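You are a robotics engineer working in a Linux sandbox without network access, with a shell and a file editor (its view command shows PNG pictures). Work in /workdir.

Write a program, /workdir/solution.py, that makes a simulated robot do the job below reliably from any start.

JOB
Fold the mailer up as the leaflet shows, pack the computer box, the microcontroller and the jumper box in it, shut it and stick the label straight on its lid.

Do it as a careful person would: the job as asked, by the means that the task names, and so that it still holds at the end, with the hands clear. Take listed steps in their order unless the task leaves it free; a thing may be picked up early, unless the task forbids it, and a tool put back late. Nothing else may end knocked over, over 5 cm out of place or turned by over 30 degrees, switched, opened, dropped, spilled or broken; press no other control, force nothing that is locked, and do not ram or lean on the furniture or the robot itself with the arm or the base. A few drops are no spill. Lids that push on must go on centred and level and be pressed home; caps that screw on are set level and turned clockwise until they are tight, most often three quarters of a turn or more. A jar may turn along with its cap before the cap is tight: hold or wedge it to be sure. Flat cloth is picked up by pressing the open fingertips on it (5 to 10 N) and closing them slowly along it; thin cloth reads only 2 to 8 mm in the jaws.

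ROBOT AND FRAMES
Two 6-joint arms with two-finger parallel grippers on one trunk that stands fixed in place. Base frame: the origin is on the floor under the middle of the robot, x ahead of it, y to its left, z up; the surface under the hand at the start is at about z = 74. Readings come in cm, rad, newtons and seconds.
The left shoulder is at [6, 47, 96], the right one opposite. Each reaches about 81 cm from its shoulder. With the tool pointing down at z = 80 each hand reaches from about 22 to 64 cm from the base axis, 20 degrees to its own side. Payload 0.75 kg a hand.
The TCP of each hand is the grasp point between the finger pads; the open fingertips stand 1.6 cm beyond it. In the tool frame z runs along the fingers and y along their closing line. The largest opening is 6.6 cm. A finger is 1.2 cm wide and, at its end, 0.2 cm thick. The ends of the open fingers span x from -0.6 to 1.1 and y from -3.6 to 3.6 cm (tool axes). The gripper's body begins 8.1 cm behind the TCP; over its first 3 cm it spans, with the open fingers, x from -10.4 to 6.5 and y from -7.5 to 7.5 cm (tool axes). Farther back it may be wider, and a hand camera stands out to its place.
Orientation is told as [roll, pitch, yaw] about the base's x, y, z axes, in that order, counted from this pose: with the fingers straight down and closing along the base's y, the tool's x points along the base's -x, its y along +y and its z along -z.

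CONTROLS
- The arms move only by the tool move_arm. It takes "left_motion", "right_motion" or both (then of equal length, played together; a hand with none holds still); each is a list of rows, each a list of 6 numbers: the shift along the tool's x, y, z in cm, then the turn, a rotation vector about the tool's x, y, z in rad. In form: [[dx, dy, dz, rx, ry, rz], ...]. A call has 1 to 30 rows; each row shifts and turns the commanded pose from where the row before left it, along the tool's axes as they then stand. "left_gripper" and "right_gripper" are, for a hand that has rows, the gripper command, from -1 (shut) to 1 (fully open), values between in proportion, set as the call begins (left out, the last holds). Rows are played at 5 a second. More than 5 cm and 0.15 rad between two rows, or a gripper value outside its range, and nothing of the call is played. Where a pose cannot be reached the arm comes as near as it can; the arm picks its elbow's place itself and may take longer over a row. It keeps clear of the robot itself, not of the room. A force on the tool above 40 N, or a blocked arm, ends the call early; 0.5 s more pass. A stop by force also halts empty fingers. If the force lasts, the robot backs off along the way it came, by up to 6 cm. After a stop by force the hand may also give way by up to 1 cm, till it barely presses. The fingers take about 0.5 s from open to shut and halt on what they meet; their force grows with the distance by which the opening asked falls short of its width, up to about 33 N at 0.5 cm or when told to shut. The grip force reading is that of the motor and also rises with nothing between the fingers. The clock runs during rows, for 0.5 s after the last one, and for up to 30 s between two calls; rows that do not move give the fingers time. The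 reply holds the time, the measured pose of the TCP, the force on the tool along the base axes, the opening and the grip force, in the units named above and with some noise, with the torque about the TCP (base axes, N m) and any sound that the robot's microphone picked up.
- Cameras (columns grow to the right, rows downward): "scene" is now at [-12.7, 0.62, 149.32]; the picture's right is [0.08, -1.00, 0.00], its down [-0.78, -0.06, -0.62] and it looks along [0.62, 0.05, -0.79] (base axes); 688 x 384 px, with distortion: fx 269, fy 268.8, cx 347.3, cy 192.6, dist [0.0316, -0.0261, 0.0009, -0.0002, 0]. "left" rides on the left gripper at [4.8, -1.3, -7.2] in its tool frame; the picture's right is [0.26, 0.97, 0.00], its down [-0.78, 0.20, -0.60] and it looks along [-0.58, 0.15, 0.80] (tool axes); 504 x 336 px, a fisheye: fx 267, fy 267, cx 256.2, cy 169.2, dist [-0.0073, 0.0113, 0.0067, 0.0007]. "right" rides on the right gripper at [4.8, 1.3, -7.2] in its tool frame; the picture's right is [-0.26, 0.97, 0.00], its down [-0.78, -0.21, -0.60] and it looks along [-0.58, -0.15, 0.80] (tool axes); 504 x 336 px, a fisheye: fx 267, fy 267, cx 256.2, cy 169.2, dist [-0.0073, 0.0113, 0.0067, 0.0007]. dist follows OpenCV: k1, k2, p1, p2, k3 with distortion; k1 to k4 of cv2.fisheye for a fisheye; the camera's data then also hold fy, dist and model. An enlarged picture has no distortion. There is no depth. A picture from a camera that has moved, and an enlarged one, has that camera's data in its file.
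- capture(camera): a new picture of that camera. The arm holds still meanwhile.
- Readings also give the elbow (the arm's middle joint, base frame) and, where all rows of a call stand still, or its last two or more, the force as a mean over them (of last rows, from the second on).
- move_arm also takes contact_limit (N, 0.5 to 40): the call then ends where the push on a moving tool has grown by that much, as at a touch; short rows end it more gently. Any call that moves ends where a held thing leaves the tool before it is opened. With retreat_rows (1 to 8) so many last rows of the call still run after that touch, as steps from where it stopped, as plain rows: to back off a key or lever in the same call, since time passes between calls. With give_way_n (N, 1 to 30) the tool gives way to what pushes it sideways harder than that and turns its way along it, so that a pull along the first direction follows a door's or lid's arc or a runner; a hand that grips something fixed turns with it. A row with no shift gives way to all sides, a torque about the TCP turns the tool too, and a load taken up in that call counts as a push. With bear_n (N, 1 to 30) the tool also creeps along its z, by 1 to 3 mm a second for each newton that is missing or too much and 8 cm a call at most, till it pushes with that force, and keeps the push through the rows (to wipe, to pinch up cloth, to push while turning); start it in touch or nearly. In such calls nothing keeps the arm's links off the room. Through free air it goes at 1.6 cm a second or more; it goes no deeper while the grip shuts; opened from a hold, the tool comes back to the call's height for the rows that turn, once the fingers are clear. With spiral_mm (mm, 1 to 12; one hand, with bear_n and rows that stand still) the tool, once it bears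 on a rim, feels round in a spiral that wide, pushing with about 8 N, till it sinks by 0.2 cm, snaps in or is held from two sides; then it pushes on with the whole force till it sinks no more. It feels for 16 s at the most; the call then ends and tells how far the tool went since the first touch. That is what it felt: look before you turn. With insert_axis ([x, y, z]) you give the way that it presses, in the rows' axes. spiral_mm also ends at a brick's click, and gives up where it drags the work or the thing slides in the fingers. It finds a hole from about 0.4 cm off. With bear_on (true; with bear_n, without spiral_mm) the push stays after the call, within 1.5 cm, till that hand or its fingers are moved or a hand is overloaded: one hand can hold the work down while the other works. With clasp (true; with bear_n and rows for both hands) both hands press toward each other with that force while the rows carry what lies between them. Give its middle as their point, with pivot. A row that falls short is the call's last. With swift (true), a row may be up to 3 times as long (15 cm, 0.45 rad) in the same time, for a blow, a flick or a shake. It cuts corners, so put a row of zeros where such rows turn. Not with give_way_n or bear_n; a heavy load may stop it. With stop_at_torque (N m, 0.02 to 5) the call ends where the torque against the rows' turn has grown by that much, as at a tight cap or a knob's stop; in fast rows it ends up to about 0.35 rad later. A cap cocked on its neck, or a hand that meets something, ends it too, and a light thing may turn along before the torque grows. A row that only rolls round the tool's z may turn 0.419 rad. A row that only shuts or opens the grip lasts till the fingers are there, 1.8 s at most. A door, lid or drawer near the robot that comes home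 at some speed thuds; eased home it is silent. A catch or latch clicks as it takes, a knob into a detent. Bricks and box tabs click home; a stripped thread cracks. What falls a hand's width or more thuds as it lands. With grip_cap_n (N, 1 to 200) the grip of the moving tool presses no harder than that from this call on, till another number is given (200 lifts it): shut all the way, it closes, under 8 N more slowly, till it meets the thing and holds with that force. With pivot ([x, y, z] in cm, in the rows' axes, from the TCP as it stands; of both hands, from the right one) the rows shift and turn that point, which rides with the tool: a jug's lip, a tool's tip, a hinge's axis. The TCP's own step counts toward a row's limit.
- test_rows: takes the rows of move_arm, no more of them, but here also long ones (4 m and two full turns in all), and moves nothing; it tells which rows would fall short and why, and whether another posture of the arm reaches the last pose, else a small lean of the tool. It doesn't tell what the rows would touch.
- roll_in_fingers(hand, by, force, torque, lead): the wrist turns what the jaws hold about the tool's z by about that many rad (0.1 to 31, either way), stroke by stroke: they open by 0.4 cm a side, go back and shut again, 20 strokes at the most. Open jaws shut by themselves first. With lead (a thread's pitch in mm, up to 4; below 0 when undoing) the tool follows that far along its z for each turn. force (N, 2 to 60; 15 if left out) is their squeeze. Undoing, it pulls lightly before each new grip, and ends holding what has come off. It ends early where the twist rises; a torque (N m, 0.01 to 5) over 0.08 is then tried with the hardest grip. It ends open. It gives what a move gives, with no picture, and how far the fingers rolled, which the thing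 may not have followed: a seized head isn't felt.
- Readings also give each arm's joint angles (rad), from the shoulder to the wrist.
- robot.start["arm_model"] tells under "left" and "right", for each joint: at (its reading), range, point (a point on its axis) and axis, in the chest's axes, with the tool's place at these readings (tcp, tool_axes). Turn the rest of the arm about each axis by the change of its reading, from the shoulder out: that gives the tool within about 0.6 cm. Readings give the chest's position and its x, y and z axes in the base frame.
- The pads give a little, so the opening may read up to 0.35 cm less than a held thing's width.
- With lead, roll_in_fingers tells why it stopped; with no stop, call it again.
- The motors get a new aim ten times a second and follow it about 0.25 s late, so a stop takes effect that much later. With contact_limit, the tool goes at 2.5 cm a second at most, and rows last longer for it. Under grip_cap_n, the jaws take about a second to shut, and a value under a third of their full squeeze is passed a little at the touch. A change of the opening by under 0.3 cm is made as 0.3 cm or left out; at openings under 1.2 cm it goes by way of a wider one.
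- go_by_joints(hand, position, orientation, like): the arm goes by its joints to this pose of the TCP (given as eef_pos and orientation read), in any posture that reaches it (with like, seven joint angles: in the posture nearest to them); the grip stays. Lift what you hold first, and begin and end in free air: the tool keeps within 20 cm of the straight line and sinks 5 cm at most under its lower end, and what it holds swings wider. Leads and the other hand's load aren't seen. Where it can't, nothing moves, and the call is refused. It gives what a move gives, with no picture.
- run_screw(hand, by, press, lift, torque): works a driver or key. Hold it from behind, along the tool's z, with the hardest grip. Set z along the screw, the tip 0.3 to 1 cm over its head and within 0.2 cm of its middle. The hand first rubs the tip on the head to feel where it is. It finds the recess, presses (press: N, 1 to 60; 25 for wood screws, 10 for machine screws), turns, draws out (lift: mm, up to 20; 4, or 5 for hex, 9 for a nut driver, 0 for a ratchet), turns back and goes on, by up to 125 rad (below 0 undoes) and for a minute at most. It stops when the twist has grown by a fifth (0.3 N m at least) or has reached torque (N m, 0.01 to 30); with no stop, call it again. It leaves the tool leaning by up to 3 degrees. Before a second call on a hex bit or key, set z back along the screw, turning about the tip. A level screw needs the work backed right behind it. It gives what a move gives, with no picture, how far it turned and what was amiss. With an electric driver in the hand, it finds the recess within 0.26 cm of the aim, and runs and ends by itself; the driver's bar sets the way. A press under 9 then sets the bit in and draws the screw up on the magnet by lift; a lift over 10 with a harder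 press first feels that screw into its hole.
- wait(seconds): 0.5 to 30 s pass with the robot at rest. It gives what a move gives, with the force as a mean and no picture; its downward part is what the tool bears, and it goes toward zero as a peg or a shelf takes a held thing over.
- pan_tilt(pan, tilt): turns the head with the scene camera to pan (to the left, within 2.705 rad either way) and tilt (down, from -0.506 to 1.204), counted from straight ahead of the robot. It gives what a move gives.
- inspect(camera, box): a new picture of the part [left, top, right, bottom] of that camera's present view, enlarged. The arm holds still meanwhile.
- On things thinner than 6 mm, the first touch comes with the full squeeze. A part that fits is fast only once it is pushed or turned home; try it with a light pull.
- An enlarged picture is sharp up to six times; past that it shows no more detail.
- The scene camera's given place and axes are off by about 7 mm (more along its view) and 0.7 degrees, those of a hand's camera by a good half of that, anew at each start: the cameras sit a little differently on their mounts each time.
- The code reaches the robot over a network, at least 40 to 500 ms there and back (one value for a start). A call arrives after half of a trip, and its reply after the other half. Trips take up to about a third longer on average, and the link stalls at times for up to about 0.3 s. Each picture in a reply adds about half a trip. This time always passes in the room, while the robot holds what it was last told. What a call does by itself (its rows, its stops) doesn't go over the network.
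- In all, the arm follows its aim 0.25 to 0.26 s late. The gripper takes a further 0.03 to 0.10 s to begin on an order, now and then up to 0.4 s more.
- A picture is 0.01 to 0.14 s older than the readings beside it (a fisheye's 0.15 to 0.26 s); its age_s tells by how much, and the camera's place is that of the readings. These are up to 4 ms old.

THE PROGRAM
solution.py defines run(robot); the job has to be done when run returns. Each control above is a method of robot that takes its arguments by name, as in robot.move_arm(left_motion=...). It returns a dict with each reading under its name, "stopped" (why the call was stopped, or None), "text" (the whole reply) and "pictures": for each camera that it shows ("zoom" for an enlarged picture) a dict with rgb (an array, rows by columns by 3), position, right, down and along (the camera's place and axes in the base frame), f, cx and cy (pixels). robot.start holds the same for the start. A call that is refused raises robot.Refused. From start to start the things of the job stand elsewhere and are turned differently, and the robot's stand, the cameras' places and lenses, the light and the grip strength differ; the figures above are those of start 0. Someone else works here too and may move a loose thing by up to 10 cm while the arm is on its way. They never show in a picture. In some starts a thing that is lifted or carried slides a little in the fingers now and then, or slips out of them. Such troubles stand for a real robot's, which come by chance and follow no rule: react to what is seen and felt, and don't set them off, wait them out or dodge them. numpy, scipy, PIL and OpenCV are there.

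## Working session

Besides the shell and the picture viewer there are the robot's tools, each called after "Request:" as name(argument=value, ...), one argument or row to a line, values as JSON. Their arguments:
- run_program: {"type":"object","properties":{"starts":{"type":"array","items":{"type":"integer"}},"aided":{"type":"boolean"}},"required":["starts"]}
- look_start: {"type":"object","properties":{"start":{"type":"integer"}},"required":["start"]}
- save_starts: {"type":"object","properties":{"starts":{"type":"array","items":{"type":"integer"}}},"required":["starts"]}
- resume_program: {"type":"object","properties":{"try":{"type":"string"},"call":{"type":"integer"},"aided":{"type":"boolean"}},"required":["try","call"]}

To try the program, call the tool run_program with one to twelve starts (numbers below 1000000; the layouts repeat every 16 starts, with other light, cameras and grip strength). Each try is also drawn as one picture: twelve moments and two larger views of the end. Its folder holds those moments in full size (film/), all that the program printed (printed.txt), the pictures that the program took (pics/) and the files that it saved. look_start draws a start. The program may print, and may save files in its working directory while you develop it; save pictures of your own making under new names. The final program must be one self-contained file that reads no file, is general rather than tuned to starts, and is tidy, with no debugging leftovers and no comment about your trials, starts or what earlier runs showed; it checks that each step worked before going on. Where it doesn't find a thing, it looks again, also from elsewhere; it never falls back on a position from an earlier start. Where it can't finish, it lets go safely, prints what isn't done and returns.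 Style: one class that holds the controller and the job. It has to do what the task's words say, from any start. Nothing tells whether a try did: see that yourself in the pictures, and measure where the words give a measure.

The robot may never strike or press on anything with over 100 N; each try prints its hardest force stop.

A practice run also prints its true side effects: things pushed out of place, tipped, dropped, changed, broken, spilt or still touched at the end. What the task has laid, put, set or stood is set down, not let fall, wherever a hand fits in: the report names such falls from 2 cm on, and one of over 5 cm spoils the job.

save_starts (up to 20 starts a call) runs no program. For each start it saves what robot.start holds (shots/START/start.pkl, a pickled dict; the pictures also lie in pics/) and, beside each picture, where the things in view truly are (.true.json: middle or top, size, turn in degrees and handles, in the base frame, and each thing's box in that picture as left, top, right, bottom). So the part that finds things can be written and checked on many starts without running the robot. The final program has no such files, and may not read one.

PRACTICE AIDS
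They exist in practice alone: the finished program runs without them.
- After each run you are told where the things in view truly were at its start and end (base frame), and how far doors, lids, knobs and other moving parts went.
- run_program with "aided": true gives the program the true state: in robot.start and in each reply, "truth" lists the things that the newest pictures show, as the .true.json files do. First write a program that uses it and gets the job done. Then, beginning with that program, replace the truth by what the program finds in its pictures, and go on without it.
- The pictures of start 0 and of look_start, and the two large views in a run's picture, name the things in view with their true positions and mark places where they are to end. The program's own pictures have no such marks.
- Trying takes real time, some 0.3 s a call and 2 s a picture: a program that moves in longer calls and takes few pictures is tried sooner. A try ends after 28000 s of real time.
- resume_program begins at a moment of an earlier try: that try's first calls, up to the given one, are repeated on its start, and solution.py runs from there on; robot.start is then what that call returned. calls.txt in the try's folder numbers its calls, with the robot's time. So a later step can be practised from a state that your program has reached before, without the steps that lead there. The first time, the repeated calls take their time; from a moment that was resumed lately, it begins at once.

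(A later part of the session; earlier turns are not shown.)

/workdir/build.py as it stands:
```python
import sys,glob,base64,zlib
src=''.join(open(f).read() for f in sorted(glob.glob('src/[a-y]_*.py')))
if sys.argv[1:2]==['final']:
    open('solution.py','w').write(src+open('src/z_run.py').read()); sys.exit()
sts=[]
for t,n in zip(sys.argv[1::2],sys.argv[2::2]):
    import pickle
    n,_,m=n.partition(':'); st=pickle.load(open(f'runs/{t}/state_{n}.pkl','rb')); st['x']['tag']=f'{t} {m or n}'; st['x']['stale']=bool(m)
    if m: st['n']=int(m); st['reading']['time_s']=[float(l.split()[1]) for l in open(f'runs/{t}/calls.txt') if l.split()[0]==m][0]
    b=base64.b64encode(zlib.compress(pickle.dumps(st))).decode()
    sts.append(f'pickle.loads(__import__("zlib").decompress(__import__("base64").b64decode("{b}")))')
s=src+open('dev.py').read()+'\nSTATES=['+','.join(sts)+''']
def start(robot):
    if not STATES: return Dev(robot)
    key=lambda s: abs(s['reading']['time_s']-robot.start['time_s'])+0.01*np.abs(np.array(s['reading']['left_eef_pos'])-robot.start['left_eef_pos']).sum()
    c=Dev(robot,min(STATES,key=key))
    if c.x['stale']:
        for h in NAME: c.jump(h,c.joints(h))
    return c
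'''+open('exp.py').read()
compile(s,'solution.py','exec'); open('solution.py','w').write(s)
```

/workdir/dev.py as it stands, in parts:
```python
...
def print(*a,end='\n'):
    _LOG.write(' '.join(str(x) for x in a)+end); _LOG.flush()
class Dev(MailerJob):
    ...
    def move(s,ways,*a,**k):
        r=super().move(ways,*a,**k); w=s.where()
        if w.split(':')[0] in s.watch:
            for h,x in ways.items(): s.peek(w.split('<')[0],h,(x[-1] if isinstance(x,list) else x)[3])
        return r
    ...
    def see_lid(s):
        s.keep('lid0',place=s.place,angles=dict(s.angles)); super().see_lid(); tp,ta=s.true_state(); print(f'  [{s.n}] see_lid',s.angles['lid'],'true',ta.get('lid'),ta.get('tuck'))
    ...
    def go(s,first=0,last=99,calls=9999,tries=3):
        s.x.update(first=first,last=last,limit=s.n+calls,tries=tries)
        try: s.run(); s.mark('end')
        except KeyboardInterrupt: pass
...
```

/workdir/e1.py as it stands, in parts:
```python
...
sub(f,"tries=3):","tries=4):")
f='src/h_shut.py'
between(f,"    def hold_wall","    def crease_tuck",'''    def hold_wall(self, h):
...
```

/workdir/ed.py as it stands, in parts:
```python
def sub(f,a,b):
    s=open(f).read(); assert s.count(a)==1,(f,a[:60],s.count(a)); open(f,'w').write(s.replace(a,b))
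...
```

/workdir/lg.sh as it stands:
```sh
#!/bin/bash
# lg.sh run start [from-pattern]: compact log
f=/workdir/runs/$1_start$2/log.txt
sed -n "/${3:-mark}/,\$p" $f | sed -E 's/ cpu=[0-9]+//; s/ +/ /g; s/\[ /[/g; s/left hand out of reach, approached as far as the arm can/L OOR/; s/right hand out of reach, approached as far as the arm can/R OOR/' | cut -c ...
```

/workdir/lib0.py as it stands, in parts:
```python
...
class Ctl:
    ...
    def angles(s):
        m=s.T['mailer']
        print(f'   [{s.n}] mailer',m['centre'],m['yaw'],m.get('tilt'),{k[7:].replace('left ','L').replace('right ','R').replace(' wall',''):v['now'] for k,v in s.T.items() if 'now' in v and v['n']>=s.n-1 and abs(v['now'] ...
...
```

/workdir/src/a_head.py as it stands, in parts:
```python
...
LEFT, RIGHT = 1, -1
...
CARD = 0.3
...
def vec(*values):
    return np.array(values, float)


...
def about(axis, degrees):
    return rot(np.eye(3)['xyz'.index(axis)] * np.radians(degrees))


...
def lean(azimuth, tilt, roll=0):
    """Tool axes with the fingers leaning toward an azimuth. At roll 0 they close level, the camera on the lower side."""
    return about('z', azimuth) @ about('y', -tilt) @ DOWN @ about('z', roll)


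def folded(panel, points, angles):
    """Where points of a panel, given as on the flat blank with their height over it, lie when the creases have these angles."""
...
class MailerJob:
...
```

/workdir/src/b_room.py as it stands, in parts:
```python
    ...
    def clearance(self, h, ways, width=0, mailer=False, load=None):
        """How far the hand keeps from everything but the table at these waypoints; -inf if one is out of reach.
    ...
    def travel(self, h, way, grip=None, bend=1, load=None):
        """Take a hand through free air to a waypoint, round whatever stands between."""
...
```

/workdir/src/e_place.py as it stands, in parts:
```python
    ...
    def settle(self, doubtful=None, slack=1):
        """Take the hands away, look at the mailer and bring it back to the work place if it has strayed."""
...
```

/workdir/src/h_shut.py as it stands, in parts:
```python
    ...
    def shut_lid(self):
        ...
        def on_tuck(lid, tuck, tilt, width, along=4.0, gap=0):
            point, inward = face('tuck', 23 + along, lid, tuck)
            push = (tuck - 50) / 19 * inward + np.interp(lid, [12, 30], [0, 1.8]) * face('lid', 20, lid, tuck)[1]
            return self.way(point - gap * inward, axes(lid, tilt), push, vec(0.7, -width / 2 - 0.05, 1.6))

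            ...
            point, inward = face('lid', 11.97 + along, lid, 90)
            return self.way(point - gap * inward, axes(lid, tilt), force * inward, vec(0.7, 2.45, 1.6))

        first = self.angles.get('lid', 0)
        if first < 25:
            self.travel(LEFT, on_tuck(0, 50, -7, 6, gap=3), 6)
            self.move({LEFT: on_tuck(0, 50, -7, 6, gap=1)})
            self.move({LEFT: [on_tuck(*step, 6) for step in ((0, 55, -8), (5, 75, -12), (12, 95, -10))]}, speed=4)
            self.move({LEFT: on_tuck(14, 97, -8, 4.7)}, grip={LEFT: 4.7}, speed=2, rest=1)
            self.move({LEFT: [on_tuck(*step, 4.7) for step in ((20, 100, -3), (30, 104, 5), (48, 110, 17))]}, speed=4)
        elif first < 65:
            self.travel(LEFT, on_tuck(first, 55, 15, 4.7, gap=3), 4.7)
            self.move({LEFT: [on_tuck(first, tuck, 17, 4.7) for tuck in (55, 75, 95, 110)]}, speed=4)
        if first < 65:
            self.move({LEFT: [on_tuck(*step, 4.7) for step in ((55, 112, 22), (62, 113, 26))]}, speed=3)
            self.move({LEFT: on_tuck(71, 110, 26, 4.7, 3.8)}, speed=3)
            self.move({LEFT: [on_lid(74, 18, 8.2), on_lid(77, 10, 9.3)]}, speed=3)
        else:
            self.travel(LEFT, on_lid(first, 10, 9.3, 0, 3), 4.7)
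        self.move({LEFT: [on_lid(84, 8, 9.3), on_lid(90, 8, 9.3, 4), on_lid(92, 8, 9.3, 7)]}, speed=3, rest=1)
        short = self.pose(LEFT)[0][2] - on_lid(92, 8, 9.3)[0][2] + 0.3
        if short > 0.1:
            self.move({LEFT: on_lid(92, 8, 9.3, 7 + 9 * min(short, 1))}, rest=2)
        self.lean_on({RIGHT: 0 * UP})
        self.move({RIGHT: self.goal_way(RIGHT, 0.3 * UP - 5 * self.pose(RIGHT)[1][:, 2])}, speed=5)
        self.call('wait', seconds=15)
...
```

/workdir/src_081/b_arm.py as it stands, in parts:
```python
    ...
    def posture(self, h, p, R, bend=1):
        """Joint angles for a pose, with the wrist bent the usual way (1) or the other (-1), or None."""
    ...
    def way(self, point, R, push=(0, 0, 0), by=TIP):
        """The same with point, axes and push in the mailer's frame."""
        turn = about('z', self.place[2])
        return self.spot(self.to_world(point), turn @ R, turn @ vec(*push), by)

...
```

```bash
cd /workdir && cat src/b_room.py src/e_place.py src/g_pack.py
```

```text
    # ---- keeping clear ----

    @staticmethod
    def hand_points(width, load=None):
        """Points that fill the hand and what it carries, in its own frame."""
        parts = [np.mgrid[tuple(slice(a, b, (int((b - a) / 2) + 2) * 1j) for a, b in zip(*part))].reshape(3, -1).T
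                 for part in HAND_PARTS]
        for z in np.linspace(1.6, -7.7, 9):
            t = min(1, (1.6 - z) / 6.9)
            parts.append([(x, side * (width / 2 + y), z) for x in (-0.15 - 2.65 * t, 0.4, 0.9 + 1.9 * t)
                          for y in (0.45 * t, 0.25 + 2.75 * t) for side in (1, -1)])
        return np.concatenate(parts if load is None else parts + [load])

    def solids(self, h, mailer=True):
        """What a hand has to keep clear of, as blocks: their middles, axes and half sizes."""
        def block(low, high, origin=0, axes=np.eye(3)):
            return origin + axes @ np.add(low, high) / 2, axes, np.subtract(high, low) / 2

        blocks = [block(*DECK), block((19, -99, 60), (99, 99, TABLE))]
        for name, (x, y, z, yaw) in self.things.items():
            size, pad = vec(*SIZES[name]), 0.7 * (name == 'label')
            blocks.append(block(size * [-0.5, -0.5, 0] - pad, size * [0.5, 0.5, 1] + pad, vec(x, y, z), about('z', yaw)))
        blocks += [block((28, -150, TABLE), (60, self.strip[0] - inset, TABLE + height)) for inset, height in MAT_LOAD]
        blocks.append(block((25, self.strip[1], TABLE), (53, 150, TABLE + 2)))
        if mailer:
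            for panel, (_, _, _, corners) in PANELS.items():
                origin, *units = self.to_world(folded(panel, np.r_[[[0, 0, 0]], np.eye(3)], self.angles))
                blocks.append(block((*np.min(corners, 0), 0), (*np.max(corners, 0), CARD), origin, (units - origin).T))
            p, R, places, _ = self.forward(-h, self.goal[-h][0])
            reach = self.width(-h) / 2
            fingers = [((-2.8, -reach - 3, -7.7), (2.8, reach + 3, -3)), ((-1.6, -reach - 1.6, -3), (1.6, reach + 1.6, 1.6))]
            blocks += [block(*part, p, R) for part in HAND_PARTS + fingers]
            blocks += [block([-3] * 3, [3] * 3, point) for point in np.linspace(places[2], places[4], 6)]
        return [np.array(column) for column in zip(*blocks)]

    def gaps(self, h, q, points, solids):
        """The distance of the hand and forearm from each block."""
        p, R, places, _ = self.forward(h, q)
        middles, axes, halves = solids
        world = np.r_[points @ R.T + p, np.linspace(places[2], places[4], 8)]
        out = np.abs((world - middles[:, None]) @ axes) - halves[:, None]
        distance = np.linalg.norm(np.maximum(out, 0), axis=2) + np.minimum(out.max(2), 0)
        distance[:, -8:] -= 3.5
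        return distance.min(1)

    def clearance(self, h, ways, width=0, mailer=False, load=None):
        """How far the hand keeps from everything but the table at these waypoints; -inf if one is out of reach.

        Where the mailer and the other hand count too, the fingertips are left out."""
        postures = [self.posture(h, p, R) for p, R, _, _ in ways]
        if any(q is None or abs(q[4]) < 0.15 for q in postures) or np.abs(np.diff(postures, axis=0)).max() > 2:
            return -np.inf
        solids, points = self.solids(h, mailer), self.hand_points(width, load)
        gaps = np.min([self.gaps(h, q, points[points[:, 2] < -1.5] if mailer else points, solids) for q in postures], axis=0)
        deck = [column[:1] for column in solids]
        gaps[0] = min(gaps[0], *(self.gaps(h, q - self.offset[h], points, deck)[0] for q in postures)) - 0.7
        return np.delete(gaps, 1).min()

    def choose(self, h, options, width=0, margin=2.0, mailer=False):
        """Of several lists of waypoints, the index of the first that is in reach and clear, else of the clearest."""
        scores = []
        for ways in options:
            scores.append(self.clearance(h, ways, width, mailer))
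            if scores[-1] >= margin:
                break
        if max(scores) == -np.inf:
            raise Setback(f'the {NAME[h]} hand cannot reach {options[0][0][0].round(1)}')
        return int(np.argmax(scores))

    def route(self, h, target, points):
        """Joint angles to pass on a clear way to the target."""
        solids, start = self.solids(h), self.goal[h][0]
        needed = np.minimum(np.minimum(self.gaps(h, start, points, solids), self.gaps(h, target, points, solids)), 2.7) - 0.3

        def slack(a, b):
            count = 3 + int(np.abs(b - a).max() / 0.07)
            return min((self.gaps(h, q, points, solids) - needed).min() for q in np.linspace(a, b, count))

        def detours(q):
            p, R, _, _ = self.forward(h, q)
            shifts = [vec(0, 0, 6), -7 * R[:, 2], vec(0, 7 * h, 7), vec(0, 0, 13), vec(0, 13 * h, 5), vec(-3, 14 * h, 14)]
            found = [self.inverse(h, p + shift, R, q) for shift in shifts]
            return [(q, 9)] + [(a, slack(q, a)) for a in found if a is not None]

        best = slack(start, target), [target]
        if best[0] < 0:
            pairs = [(i + j, a, b, min(s, t)) for i, (a, s) in enumerate(detours(start)) for j, (b, t) in enumerate(detours(target))]
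            for _, a, b, ends in sorted(pairs, key=lambda pair: pair[0])[1:]:
                if ends > best[0] and best[0] < 0:
                    stops = [q for q in (a, b) if q is not start and q is not target]
                    best = max(best, (min(ends, slack(a, b)), stops + [target]), key=lambda found: found[0])
        return best[1]

    def get_free(self, h, next_stop):
        """Help a hand on whose rows ended early: past the wrist's straight position, or up from what it met."""
        q = self.joints(h)
        if not self.reading['stopped'] and abs(q[4]) < 0.3:
            self.jump(h, q + (next_stop - q) * 0.35 / max(0.35, abs(next_stop[4] - q[4])))
        else:
            higher = self.inverse(h, self.pose(h)[0] + 3 * UP, self.pose(h)[1], q)
            self.jump(h, q if higher is None else higher)

    def travel(self, h, way, grip=None, bend=1, load=None):
        """Take a hand through free air to a waypoint, round whatever stands between."""
        target = self.posture(h, *way[:2], bend)
        if target is None:
            raise Setback(f'the {NAME[h]} hand cannot reach {way[0].round(1)}')
        points = self.hand_points(max(self.width(h), grip or 0), load)
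        for _ in range(3):
            if self.swing({h: self.route(h, target, points)}, rest=1, grip=None if grip is None else {h: grip},
                          carrying=load is not None):
                break
            if self.reading['stopped'] and load is not None:
                return
            self.get_free(h, self.route(h, target, points)[0])
        (p, R), (p2, R2, _, _) = self.pose(h), self.forward(h, target)
        miss = np.linalg.norm(p - p2) + 5 * np.linalg.norm(rotvec(R.T @ R2))
        if miss > 3:
            raise Setback(f'the {NAME[h]} hand did not get to {way[0].round(1)}')
        if miss > 0.45:
            self.anchor(h)
            self.swing({h: [target]}, rest=1)

    def park(self, h, out=30):
        """Take a hand out of the scene camera's view of the mailer."""
        p = vec(32, self.place[1] / 2 + out * h, TABLE + 19)
        off = self.pose(h)[0] - p
        if np.hypot(off[0], off[2]) > 3 or off[1] * h < -3:
            self.travel(h, (p, lean(-90 * h, 10, -90 * h)))

    def pin(self, h, options, width=0, force=15, height=CARD, entry=(0, 0, 3.5), margin=2.0):
        """Hold the mailer down with the fingertips; options are pairs of a point and tool axes."""
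        index = self.choose(h, [[self.way((*point, height + up), R) for up in (-2.5, 5)] for point, R in options], width, margin)
        point, R = options[index]
        spot = vec(*point, height + 0.5 * abs(R[2, 0]) + 0.25 * abs(R[2, 1]))
        for _ in range(3):
            self.travel(h, self.way(spot + entry, R), width)
            self.move({h: [self.way(spot + up * UP, R) for up in (entry[2] / 2, 1)]}, speed=9)
            self.move({h: self.way(spot, R, -4 * UP)}, speed=4, rest=1)
            touch = self.tip(h)[2]
            self.lean_on({h: -force * UP})
            if touch - self.tip(h)[2] > 0.3:
                self.lean_on({h: -force * UP})
            if not self.reading['stopped'] and self.tip(h)[2] - spot[2] < 1:
                return
            force *= 0.85
            self.unpin(h, entry)
        raise Setback('the mailer could not be held down')

    def unpin(self, h, away=(0, 0, 3.5)):
        """Take the weight off, lift the hand and go on till it has made this shift in the mailer's frame."""
        self.lean_on({h: 0 * UP})
        tip, R = self.tip(h), about('z', -self.place[2]) @ self.pose(h)[1]
        self.move({h: [self.way(tip + shift, R) for shift in (away[2] / 2 * UP, away)]}, speed=15)

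    # ---- making room ----

    def choose_work_place(self):
        """Where the flat mailer leaves the hands room between the feeder, the frames and the robot."""
        x, y = self.things['label'][:2]
        self.clear_of_feeder = min(y + 27.5, 12.5)
        self.work_place = vec(np.interp(x, [42, 47], [33.4, 34.2]), max(min(self.clear_of_feeder, self.strip[1] - 25.3), -6), -6)

    @staticmethod
    def room_at(name, spots, outlines, fingers=0):
        """How far one of the goods, with fingers at its sides, keeps from the nearest outline at each of these spots."""
        free = np.ones(GRID.shape[:2], np.uint8)
        for outline in outlines:
            cv2.fillPoly(free, [np.int32(np.round(2 * (outline[:, :2] - GRID[0, 0])))[:, ::-1]], 0)
        points = np.mgrid[-1:1:9j, -1:1:7j, 0:1].reshape(3, -1).T * vec(*SIZES[name]) / 2
        points = np.r_[points, [(x, side * (SIZES[name][1] / 2 + fingers), 0) for x in (-1, 0, 1) for side in (1, -1)]]
        cells = np.array([2 * ((points @ about('z', spot[3]).T + spot[:3])[:, :2] - GRID[0, 0]) for spot in spots])
        return sample(cv2.distanceTransform(free, cv2.DIST_L2, 5) / 2, cells[..., ::-1]).min(1)

    def footprints(self, *ignored):
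        return [corners(name, pose)[:4] for name, pose in self.things.items() if name not in ignored]

    def borders(self):
        """Outlines of where no goods belong: on the mat or the frames, by the robot, and behind the feeder by the leaflets."""
        (right, left), front = self.strip, self.things['label'][0]
        return [field(0, 84, -69, right), field(0, front + 9, left, 69), field(0, 84, left + 3, 72), field(0, 22.5, -69, 69),
                field(front + 20.5, 84, -69, 69)]

    def wanted_place(self):
        """The work place, adjusted to the left hand's reach and to the room that the mailer takes up at present."""
        x, y, yaw = self.work_place
        if not self.angles.get(('wall', BACK)):
            return vec(33.1, max(y, -3.5), yaw)
        if self.is_locked(RIGHT) and len(self.packed) < len(ITEMS):
            return vec(x, np.clip(y, -1, 6.5), yaw)
        return vec(x, max(self.clear_of_feeder, -1) if self.is_locked(LEFT) else y, yaw)

    def parking_spots(self, name, ignored=None, reserved=()):
        """Places for one of the goods out of the way of the folding, the best first; none if it can stay."""
        blank, here = np.c_[OUTLINE, 0 * OUTLINE[:, 0]], self.things[name]
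        swept = [self.to_world(blank, place) for place in np.linspace(self.place, self.wanted_place(), 5)]
        busy = swept[1:] + [self.to_world(field(*room), self.work_place) for room in HAND_ROOM] + list(reserved)
        if self.room_at(name, [here], busy)[0] > 0.3:
            return []
        spots = np.array([(here[0] + x / 2, here[1] + y / 2, TABLE, yaw) for x in range(-24, 29, 1) for y in range(-32, 33, 2)
                          for yaw in (here[3], self.work_place[2], self.work_place[2] - 90 * np.sign(here[1] - self.place[1]))])
        room = np.minimum(self.room_at(name, spots, busy + swept[:1]), 1.3)
        room = np.minimum(room, self.room_at(name, spots, self.footprints(name, ignored) + self.borders(), 1.2) + 0.3)
        cost = 0.035 * np.linalg.norm(spots[:, :2] - here[:2], axis=1) + 0.05 * (spots[:, 3] != here[3])
        return [spots[i] for i in np.argsort(cost - room)[:40] if room[i] > 0.2]

    def parking_spot(self, name):
        """Where to put one of the goods, or None. The jumper box also makes way for the computer box."""
        reserved = []
        if name == 'jumper box':
            for spot in self.parking_spots('computer box', name)[:1]:
                reserved.append(corners('computer box', np.r_[0, 0, 0, spot[3]])[:4] * 1.35 + spot[:3])
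        spots = (spot + (0, 0, 0, flip) for spot in self.parking_spots(name, reserved=reserved) for flip in (0, 180))
        return next((spot for spot in spots if self.plan_carry(name, self.things[name], spot)), None)

    def slide_mailer(self):
        """Slide the mailer to the work place, one hand pressing on each of its sides; the one that goes farther presses harder."""
        start, end = self.place, self.wanted_place()

        def at(h, hold, place, up=0, force=0):
            point, tilt, away = hold
            R = about('z', (place[2] + end[2]) / 2) @ about('y', away) @ lean(-90 * h, tilt, -90 * h)
            return self.spot(self.to_world(point, place) + up * UP, R, -force * UP)

        holds, lengths = {}, {}
        for h in NAME:
            options = [((np.clip(32 - start[0] + y * h * sind(start[2]), -3, 4), y * h, CARD + 0.2), tilt, away)
                       for away in (0, 14) for y, tilt in ((19, 14), (11.5, 26))]
            options = [((-0.5, 6.3 * h, RIM + 0.1), 50, 0)] if self.is_locked(h) else options
            holds[h] = options[self.choose(h, [[at(h, hold, start, -1.5), at(h, hold, end)] for hold in options], margin=0.8)]
            lengths[h] = np.linalg.norm(at(h, holds[h], end)[0] - at(h, holds[h], start)[0])
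            self.travel(h, at(h, holds[h], start, 4), 0)
        force = {h: 3 + 6 * lengths[h] / max(lengths.values()) for h in NAME}
        self.move({h: [at(h, holds[h], start, *step) for step in ((1, 0), (0, 3), (0, force[h]))] for h in NAME}, speed=5, rest=1)
        ways = {h: [at(h, holds[h], place, 0, force[h]) for place in np.linspace(start, end, 5)[1:]] for h in NAME}
        self.move(ways, speed=4, rest=2)
        lead = dict.fromkeys(NAME, 0)
        for _ in range(3):
            lag = {h: np.clip(ways[h][-1][0] - self.pose(h)[0], -1.2, 1.2) * (1, 1, 0) for h in NAME}
            if np.linalg.norm(list(lag.values()), axis=1).max() < 0.2:
                break
            lead = {h: lead[h] + lag[h] for h in NAME}
            self.move({h: (ways[h][-1][0] + lead[h], *ways[h][-1][1:]) for h in NAME}, speed=3, rest=2)
        self.move({h: [ways[h][-1], at(h, holds[h], end), at(h, holds[h], end, 4)] for h in NAME})
        self.place = end

    def tow_mailer(self):
        """Pinch the front wall from above and bring the mailer to the work place by it."""
        start, end, angle = self.place, self.wanted_place(), self.angles['wall', FRONT]

        def at(h, place, up=0):
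            R = about('z', place[2]) @ about('y', max(angle, 76) - 90) @ lean(-90 * h, 0, 180)
            return self.spot(self.to_world(self.wall_point(FRONT, angle, 3.7, 0, 0), place) - up * R[:, 2], R)

        h = max(NAME, key=lambda h: min(self.clearance(h, [at(h, start, 5), at(h, start), at(h, end)]), 1.5) + h * start[1] / 100)
        self.travel(h, at(h, start, 5), 2.8)
        self.move({h: at(h, start)}, speed=6)
        self.move({h: at(h, start)}, rest=4, grip={h: 0}, grip_cap_n=20)
        self.move({h: [at(h, place, 0.1) for place in np.linspace(start, end, 4)[1:]]}, speed=5, turn=0.3, rest=2)
        self.move({h: at(h, end)}, rest=2, grip={h: 2.8}, grip_cap_n=200)
        self.move({h: at(h, end, 5)})
        self.place = end

    def settle(self, doubtful=None, slack=1):
        """Take the hands away, look at the mailer and bring it back to the work place if it has strayed."""
        for attempt in range(4):
            for h in NAME:
                self.park(h)
            self.locate(doubtful)
            if attempt == 3 or (np.abs(self.place - self.wanted_place()) < (slack + attempt / 4) * vec(0.9, 1.3, 3)).all():
                return
            if self.angles.get(('wall', FRONT), 0) > 55 and self.angles.get('lid', 0) < 30:
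                self.tow_mailer()
            else:
                self.slide_mailer()

    # ---- moving the goods ----

    def holding(self, name, pose, up, tilt, side=0, force=0):
        """A waypoint that has a thing between the fingers whose lowest edge is `up` above a pose (x, y, z, yaw)."""
        R = about('z', pose[3]) @ about('x', side) @ lean(0, tilt, 180)
        return self.spot(pose[:3] + (GRIP_HEIGHT + up + abs(sind(side)) * SIZES[name][1] / 2) * UP, R, -force * UP)

    @staticmethod
    def bulk(name, tilt):
        """Points on a held thing, in the hand's frame."""
        return (np.mgrid[-1:1:5j, -1:1:3j, 0:2:2j].reshape(3, -1).T * SIZES[name] / 2 - GRIP_HEIGHT * UP) @ lean(0, tilt, 180) + TIP

    def plan_carry(self, name, source, target, side=0):
        """The hand, the half turn and the two tilts with which a thing can be taken and set down clear of all else, or None."""
        def room(h, pose, tilt, turn, play, allowance):
            ways, width = [self.holding(name, pose, up, tilt, turn) for up in (0, 3.5, 7)], min(6.6, SIZES[name][1] + play)
            score = self.clearance(h, ways[::2], width, True) + allowance
            return score if score < 0 else min(score, self.clearance(h, ways, width, load=self.bulk(name, tilt)) + 0.5)

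        best, known = (0.2, None), self.things.pop(name)
        hands = (LEFT, RIGHT) if source[1] > self.place[1] else (RIGHT, LEFT)
        setting = {(h, tilt): room(h, target, tilt, side, 0.6, 1.5) for h in hands for tilt in (16, 22, 27)}
        for way, (h, tilt), flip in itertools.product((0, 1, -1), setting, (0, 180)):
            askew, most = way * np.interp(SIZES[name][1], [3, 5.5], [14, 0]), min(setting[h, tilt], 1.3)
            if best[0] < most - 0.6 * abs(way):
                score = min(most, room(h, source + (0, 0, 0, flip), tilt, askew, 2, 0)) - 0.6 * abs(way)
                best = max(best, (score, (h, flip, tilt, askew)), key=lambda option: option[0])
        self.things[name] = known
        return best[1]

    def carry(self, name, target, side=0, height=8):
        """Take a thing by its long sides and set it down at a pose, tipped sideways if the hand needs the room."""
        plan = self.plan_carry(name, self.things[name], target, side)
        if plan is None:
            raise Setback(f'the {name} is out of reach')
        (h, flip, tilt, askew), width, expected = plan, SIZES[name][1], self.things.pop(name)

        def take(up):
            return self.holding(name, source + (0, 0, 0, flip), up - 0.25 * bool(askew), tilt, askew)

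        def put(up, force=0):
            return self.holding(name, target, up, tilt, side, force)

        def check():
            if abs(self.width(h) - width + 0.12) > 0.5:
                self.move({h: self.goal_way(h)}, rest=2, grip={h: min(6.6, width + 2)}, grip_cap_n=200)
                self.move({h: self.goal_way(h, 3 * UP)})
                raise Setback(f'the {name} is not in the hand')

        source = expected
        self.travel(h, take(5), min(6.6, width + 2))
        source = self.fit_thing(self.hand_view(h), name, expected)
        if source is None or np.linalg.norm(source[:2] - expected[:2]) > 1.3:
            raise Setback(f'the {name} is no longer where it was')
        if not self.move({h: [take(2), take(0)]}, speed=6, rest=1) or self.pose(h)[0][2] > take(0.8)[0][2]:
            raise Setback(f'the fingers did not get round the {name}')
        self.move({h: take(0)}, rest=4, grip={h: 0}, grip_cap_n=22)
        check()
        self.move({h: take(min(height, 4))}, speed=6, carrying=True)
        check()
        self.travel(h, put(height), load=self.bulk(name, tilt))
        check()
        self.move({h: [put(1), put(0.3)]}, speed=5, carrying=True)
        self.move({h: put(0, 1)}, speed=2, rest=1, carrying=True)
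        self.move({h: put(0)}, rest=2, grip={h: width + 0.6}, grip_cap_n=200)
        self.move({h: [put(2), put(height + 1)]}, speed=8)

    def plan_drag(self, name, target, side):
        """The shift that brings a thing to where it can be taken, the hand that drags it there and its waypoints, or None."""
        source = self.things[name]
        solid = self.footprints(name, 'label') + [self.to_world(field(-6, 6, -9, 9))]
        for length, azimuth in itertools.product((4, 7, 10, 14), range(0, 360, 30)):
            shift = length * vec(cosd(azimuth), sind(azimuth), 0, 0)
            passing = self.room_at(name, np.linspace(source, source + shift, 8), solid)
            if passing.min() < min(passing[0], 0.6) or self.room_at(name, [source + shift], solid + self.borders(), 1)[0] < 0.4:
                continue
            if all(self.plan_carry(name, source + shift * share, target, side) for share in (0.75, 1.1)):
                top, pull = source[:3] + (SIZES[name][2] + 0.2) * UP + 0.5 * unit(shift[:3]), 2 * unit(shift[:3])
                options = []
                for tilt, toward, roll, h in itertools.product((10, 40), (0, -45, 45, -90, 90), (180, 90, -90), NAME):
                    R = lean(toward, tilt, roll)
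                    options.append((h, [self.spot(top - 6 * R[:, 2], R), self.spot(top - R[:, 2], R), self.spot(top, R, -6 * UP),
                                        self.spot(top + shift[:3], R, pull - 6 * UP), self.spot(top + shift[:3] + 4 * UP, R)]))
                known = self.things.pop(name)
                found = next((option for option in options
                              if min(self.clearance(*option, 0, True), self.clearance(*option) + 0.6) > 0.9), None)
                self.things[name] = known
                if found:
                    return found

    def drag_clear(self, name, target, side):
        """Draw a thing, by a fingertip on its top, to where the open hand has room to take it."""
        plan = self.plan_drag(name, target, side)
        if plan is None:
            raise Setback(f'there is no room to take the {name}')
        h, ways = plan
        del self.things[name]
        self.travel(h, ways[0], 0)
        self.move({h: ways[1:3]}, speed=5, rest=2)
        self.move({h: ways[3]}, speed=4, rest=2)
        self.lean_on({h: 0 * UP})
        self.move({h: self.goal_way(h, 4 * UP)})

    def is_packed(self, name):
        """Whether enough of a thing's colour shows in the mailer's opening."""
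        rim = self.to_world([(x, y, RIM) for x, y in ((5.5, 8), (-5.5, 8), (-5.5, -8), (5.5, -8))])
        cam = self.scene_view(rim, 3)
        tint, lit = self.tint(cam, name)
        opening = cv2.fillPoly(np.zeros(tint.shape, np.uint8), [np.int32(project(cam, rim))], 1) > 0
        share = ((tint > TINTS[name][1]) * lit)[opening].mean()
        return share * 11 * 16 > 0.3 * SIZES[name][0] * SIZES[name][1]
```

```bash
cd /workdir && python3 - <<'E'
from ed import *
sub('src/h_shut.py',"""            self.move({LEFT: on_tuck(14, 97, -8, 4.7)}, grip={LEFT: 4.7}, speed=2, rest=1)
            self.move({LEFT: [on_tuck(*step, 4.7) for step in ((20, 100, -3), (30, 104, 5), (48, 110, 17))]}, speed=4)
        elif first < 65:
            self.travel(LEFT, on_tuck(first, 55, 15, 4.7, gap=3), 4.7)
            self.move({LEFT: [on_tuck(first, tuck, 17, 4.7) for tuck in (55, 75, 95, 110)]}, speed=4)
        if first < 65:
            self.move({LEFT: [on_tuck(*step, 4.7) for step in ((55, 112, 22), (62, 113, 26))]}, speed=3)
""","""            self.move({LEFT: on_tuck(14, 97, -8, 4.7)}, grip={LEFT: 4.7}, speed=2, rest=1)
            self.move({LEFT: [on_tuck(*step, 4.7) for step in ((20, 100, -3), (30, 104, 5))]}, speed=4)
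        elif first < 65:
            self.travel(LEFT, on_tuck(first, 40, 24, 6.6, 5.2, 3), 6.6)
            for step in ((first, 50, 24, 6.6, 5.2), (first, 78, 24, 6.6, 5), (0.85 * first, 92, 22, 6.6, 4.6), (0.6 * first, 104, 16, 6.6)):
                self.move({LEFT: on_tuck(*step)}, speed=4)
            self.move({LEFT: on_tuck(36, 106, 10, 4.7)}, grip={LEFT: 4.7}, speed=2, rest=1)
        if first < 65:
            self.move({LEFT: [on_tuck(*step, 4.7) for step in ((48, 110, 17), (55, 112, 22), (62, 113, 26))]}, speed=3)
""")
E
cat > exp.py <<'E'
@guarded
def run(c):
    c.watch=('shut_lid',); c.angles.update(lid=90,tuck=90); c.settle({'lid':(0,90)},slack=9); c.see_lid(); c.go(17,18,calls=50,tries=1)
E
python3 build.py 081_start38 550:582; sed -n 1,200p dev.py | head -120
```

```text
import pickle, json, builtins, sys, traceback, time
np.set_printoptions(precision=2, suppress=True, linewidth=200)
_LOG=open('log.txt','a')
TELL=('draw_ear','fold_ear','raise_side','right_wall','roll_side','fold_wing','crease_tuck','shut_lid')
def print(*a,end='\n'):
    _LOG.write(' '.join(str(x) for x in a)+end); _LOG.flush()
class Dev(MailerJob):
    watch=()
    def __init__(s,robot,state=None):
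        s.n=0; s.T={}; s.x={}
        if state is None: super().__init__(robot)
        else:
            s.angles={}; s.things={}; s.clicks=0; s.packed=set()
            s.__dict__.update(state); s.strip=tuple(s.strip[:2]); s.robot=robot; s.reading={**state['reading'],**robot.start}
        s.take(s.reading)
    def take(s,o):
        t=o.get('truth')
        if t:
            for a in (t['things'] if isinstance(t,dict) else t): s.T[a['name']]=dict(a,n=s.n)
    def call(s,control,**k):
        if s.n>=s.x.get('limit',9999): s.mark('limit'); raise KeyboardInterrupt
        o=super().call(control,**k); s.n+=1; s.take(o)
        if control in('move_arm','wait'):
            odd=[l for l in o['text'].split('\n') if not l.startswith(('time_s','left_','right_','chest','head','left joints allow','right joints allow','truth','stops so far'))]
            if odd and control=='move_arm': print('   NOTE',s.n,s.where(),[l[:110] for l in odd],*([(s.force(h),s.joints(h),s.pose(h)[0]) for h in NAME if NAME[h]+'_motion' in k] if o['stopped'] or 'out of reach' in o['text'] else []))
        return o
    def where(s):
        f=sys._getframe(); out=[]
        while f:
            if f.f_code.co_name not in('where','call','move','run_paths','swing','run','<module>','lean_on') and f.f_locals.get('self') is s: out.append(f'{f.f_code.co_name}:{f.f_lineno}')
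            f=f.f_back
        return '<'.join(out[:2])
    def move(s,ways,*a,**k):
        r=super().move(ways,*a,**k); w=s.where()
        if w.split(':')[0] in s.watch:
            for h,x in ways.items(): s.peek(w.split('<')[0],h,(x[-1] if isinstance(x,list) else x)[3])
        return r
    def glide(s,h,*a,**k):
        r=super().glide(h,*a,**k)
        if 'roll_side' in s.watch: s.peek('roll_glide',h,TIP)
        return r
    def peek(s,w,h,by):
        s.scene_view(s.to_world(np.array((3,0,9))+np.array([(23,23,0),(-23,-23,0),(23,-23,0),(-23,23,0)])*[0.55,1,1])); tp,ta=s.true_state()
        keys=[('outer',h),('top',h),('inner',h)] if w.startswith('roll') else [('top',h),('inner',h),('ear',1,1),('ear',-1,1)] if w[:5]=='prise' else ['lid','tuck',('wing',1),('wing',-1)] if w[:4] in('shut','crea','pres') else []
        p,R=s.pose(h); f=lambda v:' '.join(f'{x:.1f}' for x in v)
        print(f'   w[{s.n}] {w} {NAME[h][0]} tip {f(s.tip(h,by))} d {f(p-s.forward(h,s.goal[h][0])[0])} F {" ".join(f"{x:.0f}" for x in s.force(h))} w{s.width(h)} |',*[round(ta[k]) if k in ta else '?' for k in keys],'| M',tp is not None and f(tp+s.gauge-s.place))
    def mark(s,tag=''):
        d={k:v for k,v in s.__dict__.items() if k not in('robot','watch')}
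        d['reading']={k:v for k,v in s.reading.items() if k not in('pictures','truth')}
        if d['scene']: d['scene']={k:(np.zeros_like(v) if k=='rgb' else v) for k,v in d['scene'].items() if k!='maps'}|{'maps':{}}
        pickle.dump(d,open(f'state_{s.n}.pkl','wb')); print(f'== mark {s.n} {tag} t={s.reading["time_s"]}')
    def show(s,tag='',hands=(1,-1),by=TIP):
        t=f'[{s.n}] {tag}'
        for h in hands:
            p,R=s.pose(h); t+=f' | {NAME[h][0]} tip{s.tip(h,by).round(1)} d{(p-s.forward(h,s.goal[h][0])[0]).round(1)} F{s.force(h).round(0)} w{s.width(h)}'
        print(t)
    def tell(s,tag=''):
        m=s.T.get('mailer')
        if m: print(f'      {tag} M',m['centre'][:2],(m['yaw']+270)%360-180,m.get('tilt') or '',{k[7:].replace('left ','L').replace('right ','R').replace(' wall',''):round(v['now']) for k,v in s.T.items() if 'now' in v and v['n']>=s.n and abs(v['now']-s.x.get(k,0))>1.4})
        s.x.update({k:v['now'] for k,v in s.T.items() if 'now' in v and abs(v['now']-s.x.get(k,0))>1.4})
    def look(s,p=(3,0,3),r=20,tag=''):
        v=s.scene_view(s.to_world(np.array(p)+np.array([(r,r,0),(-r,-r,0),(r,-r,0),(-r,r,0)])*[0.55,1,1])); s.tell(tag); return v
    def true_place(s,tag=''):
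        s.look((3,0,3),22,tag); m=s.T['mailer']; s.place=vec(*m['centre'][:2],(m['yaw']+270)%360-180)
    def true_things(s):
        for k in ITEMS+['label']:
            a=s.T[k]; s.things[k]=vec(*a['centre'][:2],a['foot_top_z'][0],a['yaw'])
        x,y,z,yaw=s.things['label']; yaw=yaw%180-90; s.things['feeder']=vec(x+6*cosd(yaw),y+6*sind(yaw),TABLE,yaw)
    # full-flow logging
    gauge=np.zeros(3)
    def true_state(s):
        ang={}
        for p in PANELS:
            if p=='base': continue
            if p=='lid': k='lid'
            elif p=='tuck': k='tuck flap'
            elif p[0]=='wall': k=('back' if p[1]==1 else 'front')+' wall'
            elif p[0]=='ear': k=NAME[p[2]]+(' back' if p[1]==1 else ' front')+' ear'
            else: k=NAME[p[1]]+' '+dict(outer='outer wall',inner='inner wall',top='wall top',wing='lid wing')[p[0]]
            a=s.T.get('mailer '+k)
            if a and a['n']>=s.n: ang[p]=a['now']
        m=s.T.get('mailer')
        return (vec(*m['centre'][:2],(m['yaw']+270)%360-180) if m and m['n']>=s.n else None),ang
    @staticmethod
    def short(p): return p if isinstance(p,str) else p[0][:3]+''.join({1:'B',-1:'F'}[v] if (p[0] in('wall','ear') and i==0) else {1:'L',-1:'R'}[v] for i,v in enumerate(p[1:]))
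    def keep(s,kind,**d):
        with open('seen.pkl','ab') as f: pickle.dump(dict(d,kind=kind,n=s.n,scene_error=s.scene_error,levels=s.card_levels,T={k:v for k,v in s.T.items() if v['n']>=s.n}),f)
    def fit_mailer(s,cam,doubtful):
        t0=time.process_time(); place,angles,share=super().fit_mailer(cam,doubtful); tp,ta=s.true_state()
        s.keep('mailer',place=s.place,angles=dict(s.angles),doubtful=doubtful,tp=tp,ta=ta)
        bad={s.short(p):(round(angles.get(p,0)),round(v)) for p,v in ta.items() if p in doubtful or abs(v-angles.get(p,0))>7}
        err=None if tp is None else (place-tp).round(1)
        print(f'  [{s.n}] locate {place.round(1)} err {err} share {share:.2f}',' '.join(f'{k}:{a}/{b}' for k,(a,b) in bad.items()))
        if tp is not None:
            if (np.abs(err-s.gauge)>(0.6,0.6,2.5)).any() or share<0.55: print('     BAD place')
            for p in doubtful:
                if p in ta and abs(ta[p]-angles[p])>15: print('     BAD angle',s.short(p))
        return place,angles,share
    def fit_thing(s,cam,name,pose,*a):
        r=super().fit_thing(cam,name,pose,*a); t=s.T.get(name); t=t if t and t['n']>=s.n else None
        s.keep('thing',name=name,pose=pose,cam={k:v for k,v in cam.items() if k not in('rgb','maps')})
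        err=None if r is None or not t else vec(*(r[:2]-t['centre'][:2]),(r[3]-t['yaw']+90)%180-90).round(1)
        print(f'  [{s.n}] {name} {"hand" if cam["fisheye"] else "scene"} {None if r is None else r[[0,1,3]].round(1)} err {err}')
        if t and (r is None or (np.abs(err-s.gauge)>(0.7,0.7,5)).any()): print('     BAD thing',t['centre'],t['yaw'],t['tilt'])
        return r
    def is_packed(s,name):
        r=super().is_packed(name); t=s.T.get(name); s.keep('packed',name=name,place=s.place)
        print(f'  [{s.n}] packed {name} {r}',t and t['n']>=s.n and (s.to_mailer(t['centre']).round(1),round(t['yaw']-s.place[2]),t['tilt'])); return r
    def see_lid(s):
        s.keep('lid0',place=s.place,angles=dict(s.angles)); super().see_lid(); tp,ta=s.true_state(); print(f'  [{s.n}] see_lid',s.angles['lid'],'true',ta.get('lid'),ta.get('tuck'))
    def see_held_label(s):
        s.keep('held0',pose=s.pose(RIGHT)); r=super().see_held_label(); t=s.T.get('label'); s.keep('held',pose=s.pose(RIGHT))
        print(f'  [{s.n}] held label {r}',s.label_grip.round(2),t and (s.to_mailer(t['centre']).round(2),round(t['yaw']+90-s.place[2],1),t['tilt'],t['n'])); return r
    def solve_calibration(s,*a):
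        r=super().solve_calibration(*a); m=s.T.get('mailer'); s.gauge=s.place-vec(*m['centre'][:2],(m['yaw']+270)%360-180) if m else np.zeros(3); print(f'  [{s.n}] calibration {r:.2f}',s.place.round(1),m and (m['centre'][:2],(m['yaw']+270)%360-180)); return r
    def pin(s,h,options,*a,**k):
        super().pin(h,options,*a,**k)
        if 'hold_wall' in s.where(): print(f'  [{s.n}] hold_wall tip',s.tip(h).round(2),s.force(h))
    def choose_work_place(s):
```

Request:
resume_program(
  try="081_start38",
  call=582,
  aided=true,
)

```text
start 38: the program ran to its end; ended at 1212 s after 52 calls; force stops 0; side effects: none; picture: runs/086_start38/film.png
truly, at the start (base frame, cm): mailer middle [35.8, 6.2, 74.1], turned -102.0 degrees; computer box middle [48.6, 22.6, 74.8], turned -92.0 degrees; mailer inside top [36.2, 6.1, 74.3], turned -102.0 degrees; microcontroller middle [36.8, -19.7, 74.8], turned 127.0 degrees; jumper box middle [58.8, 24.8, 74.8], turned -96.0 degrees; label middle [48.1, -22.2, 81.6], turned -84.0 degrees; mailer left outer wall middle [38.4, 17.9, 74.1], turned to -0.0 degrees (shut 90.0, open 0.0); mailer left wall top middle [39.1, 21.3, 74.1], turned to 0.0 degrees (shut 90.0, open 0.0); mailer left inner wall middle [39.8, 24.7, 74.1], turned to 0.0 degrees (shut 90.0, open 0.0); mailer left front ear middle [29.7, 18.8, 74.1], turned to -0.0 degrees (shut 90.0, open 0.0); mailer left back ear middle [46.6, 15.1, 74.1], turned to 0.0 degrees (shut 90.0, open 0.0); mailer front wall middle [27.2, 8.1, 74.1], turned to 0.0 degrees (shut 90.0, open 0.0); mailer right front ear middle [25.0, -2.7, 74.1], turned to -0.0 degrees (shut 90.0, open 0.0); white frame sheet middle [38.5, 37.0, 75.4], turned -92.0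 degrees; mailer right outer wall middle [33.2, -5.5, 74.1], turned to -0.0 degrees (shut 90.0, open 0.0); mailer right wall top middle [32.5, -8.9, 74.1], turned to 0.0 degrees (shut 90.0, open 0.0)
truly, at the end (base frame, cm): mailer middle [35.2, 4.5, 74.1], turned -105.0 degrees; microcontroller middle [35.1, 0.2, 75.1], turned 165.0 degrees; label middle [48.1, -22.2, 81.6], turned -84.0 degrees; white frame sheet middle [38.5, 37.0, 75.4], turned -92.0 degrees; sheet rest middle [44.0, 37.0, 74.6], turned -90.0 degrees; red thumb nut middle [42.5, -42.8, 79.3], turned -90.0 degrees; brass thumb nut middle [33.5, 49.2, 75.4], turned 90.0 degrees; mailer left lid wing middle [36.9, 12.0, 81.6], turned to 91.9 degrees (shut 90.0, open 0.0); mailer left wall top middle [37.5, 12.7, 80.5], turned to 82.7 degrees (shut 90.0, open 0.0); mailer left front ear middle [34.5, 13.5, 77.1], turned to 89.5 degrees (shut 90.0, open 0.0); mailer left outer wall middle [37.6, 13.0, 77.3], turned to 89.6 degrees (shut 90.0, open 0.0); brown spacer sheet middle [49.5, 37.0, 75.4], turned -91.0 degrees; mailer left inner wall middle [37.4, 12.4, 77.4], turned to 96.6 degrees (shut 90.0, open 0.0); mailer tuck flap middle [29.0, 6.2, 86.4], turned to 37.5 degrees (shut 90.0, open 0.0); brass thumb nut middle [33.5, 53.4, 75.4], turned 90.0 degrees; mailer right wall top middle [32.9, -3.7, 80.4], turned to 90.7 degrees (shut 90.0, open 0.0)
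truly, parts that move: mailer left outer wall turns from 90 (shut) to 0 (open) degrees: -0 at the start, -0 to 89.6 on the way, 89.6 at the end; mailer left wall top turns from 90 (shut) to 0 (open) degrees: 0 at the start, 0 to 82.7 on the way, 82.7 at the end; mailer left inner wall turns from 90 (shut) to 0 (open) degrees: 0 at the start, 0 to 96.6 on the way, 96.6 at the end; mailer left front ear turns from 90 (shut) to 0 (open) degrees: -0 at the start, -0 to 89.5 on the way, 89.5 at the end; mailer left back ear turns from 90 (shut) to 0 (open) degrees: 0 at the start, 0 to 0 on the way, 0 at the end; mailer front wall turns from 90 (shut) to 0 (open) degrees: 0 at the start, 0 to 91.2 on the way, 90.8 at the end; mailer right front ear turns from 90 (shut) to 0 (open) degrees: -0 at the start, -0 to 90.1 on the way, 89.6 at the end; mailer right outer wall turns from 90 (shut) to 0 (open) degrees: -0 at the start, -0 to 90.4 on the way, 89.6 at the end
```

```bash
cd /workdir; ./lg.sh 086 38 . 150 | head -50
```

```text
 [585] locate [35.3 4.8 -10. ] err [1. 0. 0.] share 0.59 topL:90/83
 [587] see_lid 59.18936588780866 true 54.7 35.5
== mark 587 shut () t=1136.2
 [589] locate [35.3 4.8 -10. ] err [1. 0. -0.] share 0.60 topL:90/83
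 [593] hold_wall tip [-0.82 -8.28 6.62] [0.3 -3.1 14.2]
 [594] locate [35.3 4.9 -9.9] err [1. -0. 0.1] share 0.59 tuck:45/36 topL:90/83
 w[597] shut_lid:1499 l tip -8.8 -0.1 10.7 d -0.4 -0.0 -0.4 F -0 -1 3 w6.61 | 60 44 92 97 | M 0.0 -0.0 -0.4
 w[599] shut_lid:1499 l tip -7.5 -0.0 8.7 d -0.5 0.0 -0.3 F -4 5 2 w6.61 | 66 58 92 97 | M 0.0 -0.0 -0.4
 w[601] shut_lid:1499 l tip -6.1 -0.1 10.0 d -0.6 -0.1 -0.4 F -3 1 -2 w6.61 | 64 64 92 97 | M 0.1 -0.0 -0.4
 w[603] shut_lid:1499 l tip -3.7 -0.2 12.2 d -0.7 -0.1 -0.6 F -8 6 4 w6.61 | 51 85 92 97 | M 0.1 -0.0 -0.4
 w[605] shut_lid:1500 l tip -3.4 -0.1 12.1 d -0.4 -0.0 -0.5 F -7 8 3 w4.75 | 52 77 92 97 | M 0.9 -0.3 -5.4
 w[607] shut_lid:1502 l tip -4.6 0.0 7.6 d -0.3 0.1 -0.4 F -5 1 4 w4.75 | 74 81 92 97 | M 0.9 -0.3 -5.4
 w[609] shut_lid:1503 l tip -4.9 0.1 6.4 d -0.2 0.1 -0.2 F -3 1 4 w4.75 | 80 78 92 97 | M 0.9 -0.3 -5.4
 w[611] shut_lid:1504 l tip -3.0 0.2 8.9 d 0.1 0.1 -0.1 F -4 4 2 w4.71 | 75 45 92 97 | M 0.9 -0.3 -5.4
 w[613] shut_lid:1507 l tip -3.3 0.2 6.7 d 0.1 0.2 0.1 F -2 6 17 w4.67 | 88 26 92 97 | M 0.9 -0.3 -5.4
 w[615] shut_lid:1510 l tip -3.3 0.2 6.6 d 0.1 0.2 0.0 F -3 6 20 w4.71 | 88 23 92 97 | M 0.9 -0.3 -5.4
 w[618] shut_lid:1512 r tip -0.8 -12.8 8.8 d -0.1 0.2 0.2 F 2 3 -4 w0.0 | 88 22 92 97 | M 0.9 -0.4 -5.4
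 w[621] shut_lid:1514 l tip -3.1 0.0 12.1 d 0.1 0.0 0.2 F 1 1 -3 w4.71 | 58 36 92 97 | M 0.9 -0.4 -5.4
 [594-621] shut_lid M [35.2, 4.5] -15.0 {'back': 91, 'lid': 58, 'tuck flap': 36}
 [625] locate [36.1 4.5 -15.7] err [0.9 -0. -0.7] share 0.57 tuck:90/38 topL:90/83
 [627] see_lid 59.55330107626054 true 55.0 37.5
setback: the lid did not stay shut
 at shut:1749 < persist:1611 < persist:1907 < run:1774
 setback M [35.2, 4.5] -15.0 {'lid': 55}
Not done: shutting the lid
== mark 634 end t=1211.7
```

```bash
cd /workdir && cat load.py | head -40; cat > t51.py <<'E'
import pickle,numpy as np,glob
src=''.join(open(f).read() for f in sorted(glob.glob('src/[a-y]_*.py'))); exec(src)
st=pickle.load(open('runs/086_start38/state_587.pkl','rb'))
c=MailerJob.__new__(MailerJob); c.__dict__.update(st)
np.set_printoptions(precision=2,suppress=True)
for place in ((35.3,4.8,-10),(33.4,-1,-6),(33.4,12,-6),(34.2,6,-6)):
  c.place=vec(*place); print(place)
  for tilt in (62,72,82):
    def at(tuck,lid=0,inset=0):
        point = folded('tuck', (27.2, 5.4 + inset, CARD / 2), {**c.angles, 'lid': lid, 'tuck': tuck})
        return c.way(point, about('y', -tuck - lid) @ lean(-90, np.interp(lid,[0,55],[62,tilt]), 180), by=vec(0.35, 0, 1.5))
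    out=[]
    for a in ((37,55,5),(37,55),(37,62),(40,30),(45,0),(50,-20),(55,-40),(100,0)):
        w=at(*a); q=c.posture(1,*w[:2]); out.append(None if q is None else f'{c.clearance(1,[w,w],5):.1f}/{q[3]:.1f}/{q[4]:.2f}')
    print('  ',tilt,out)
E
python3 t51.py
```

```text
import glob,re,ast,pickle,time,sys,types,json
exec(''.join(open(f).read() for f in sorted(glob.glob('/workdir/src/[a-y]_*.py'))))
np.set_printoptions(precision=2,suppress=True,linewidth=200)
def loadpic(f):
    c=json.load(open(f.replace('.png','.json'))); c['rgb']=cv2.imread(f)[:,:,::-1].copy(); return c
def job(run,n):
    J=MailerJob.__new__(MailerJob); J.__dict__.update(pickle.load(open(f'/workdir/runs/{run}/state_{n}.pkl','rb'))); return J
(35.3, 4.8, -10)
   62 ['1.4/2.4/1.64', '0.5/2.6/1.58', '-0.3/2.6/1.72', '7.2/2.4/1.10', '14.4/1.9/0.84', '14.4/1.5/0.89', '13.2/1.3/1.02', '9.7/2.4/1.40']
   72 ['3.0/2.1/1.56', '2.0/2.3/1.52', '1.3/2.3/1.62', '7.9/2.3/1.16', '14.4/1.9/0.84', '14.4/1.5/0.89', '13.2/1.3/1.02', '9.7/2.4/1.40']
   82 ['3.5/1.9/1.53', '3.7/2.1/1.49', '3.0/2.1/1.54', '8.7/2.1/1.23', '14.4/1.9/0.84', '14.4/1.5/0.89', '13.2/1.3/1.02', '9.7/2.4/1.40']
(33.4, -1, -6)
   62 ['-0.3/2.8/1.61', '-0.5/3.0/1.49', '-3.3/3.0/1.63', '4.7/2.8/0.99', '12.7/2.1/0.67', '16.4/1.7/0.71', '15.4/1.4/0.85', '7.5/2.7/1.33']
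   72 ['0.1/2.5/1.55', '-0.0/2.7/1.46', '-1.4/2.7/1.56', '5.2/2.6/1.06', '12.7/2.1/0.67', '16.4/1.7/0.71', '15.4/1.4/0.85', '7.5/2.7/1.33']
   82 ['1.3/2.2/1.50', '0.7/2.4/1.43', '-0.1/2.4/1.49', '5.8/2.5/1.12', '12.7/2.1/0.67', '16.4/1.7/0.71', '15.4/1.4/0.85', '7.5/2.7/1.33']
(33.4, 12, -6)
   62 ['-0.2/2.2/1.78', '-0.4/2.5/1.79', '-3.2/2.5/1.95', '4.7/2.4/1.22', '12.8/1.9/0.92', '13.5/1.6/0.95', '12.1/1.4/1.05', '6.4/2.4/1.55']
   72 ['0.4/1.9/1.64', '0.3/2.2/1.66', '-1.2/2.2/1.76', '5.3/2.2/1.28', '12.8/1.9/0.92', '13.5/1.6/0.95', '12.1/1.4/1.05', '6.4/2.4/1.55']
   82 ['1.6/1.7/1.58', '1.1/2.0/1.58', '0.2/2.0/1.63', '5.9/2.1/1.33', '12.8/1.9/0.92', '13.5/1.6/0.95', '12.1/1.4/1.05', '6.4/2.4/1.55']
(34.2, 6, -6)
   62 ['0.1/2.5/1.74', '-0.2/2.8/1.65', '-2.8/2.8/1.80', '5.3/2.6/1.11', '13.3/2.0/0.81', '13.8/1.6/0.84', '12.5/1.4/0.96', '8.2/2.5/1.45']
   72 ['0.7/2.2/1.63', '0.2/2.4/1.58', '-0.7/2.5/1.69', '5.9/2.4/1.18', '13.3/2.0/0.81', '13.8/1.6/0.84', '12.5/1.4/0.96', '8.2/2.5/1.45']
   82 ['2.2/2.0/1.56', '1.6/2.2/1.52', '0.8/2.2/1.58', '6.6/2.3/1.24', '13.3/2.0/0.81', '13.8/1.6/0.84', '12.5/1.4/0.96', '8.2/2.5/1.45']
```

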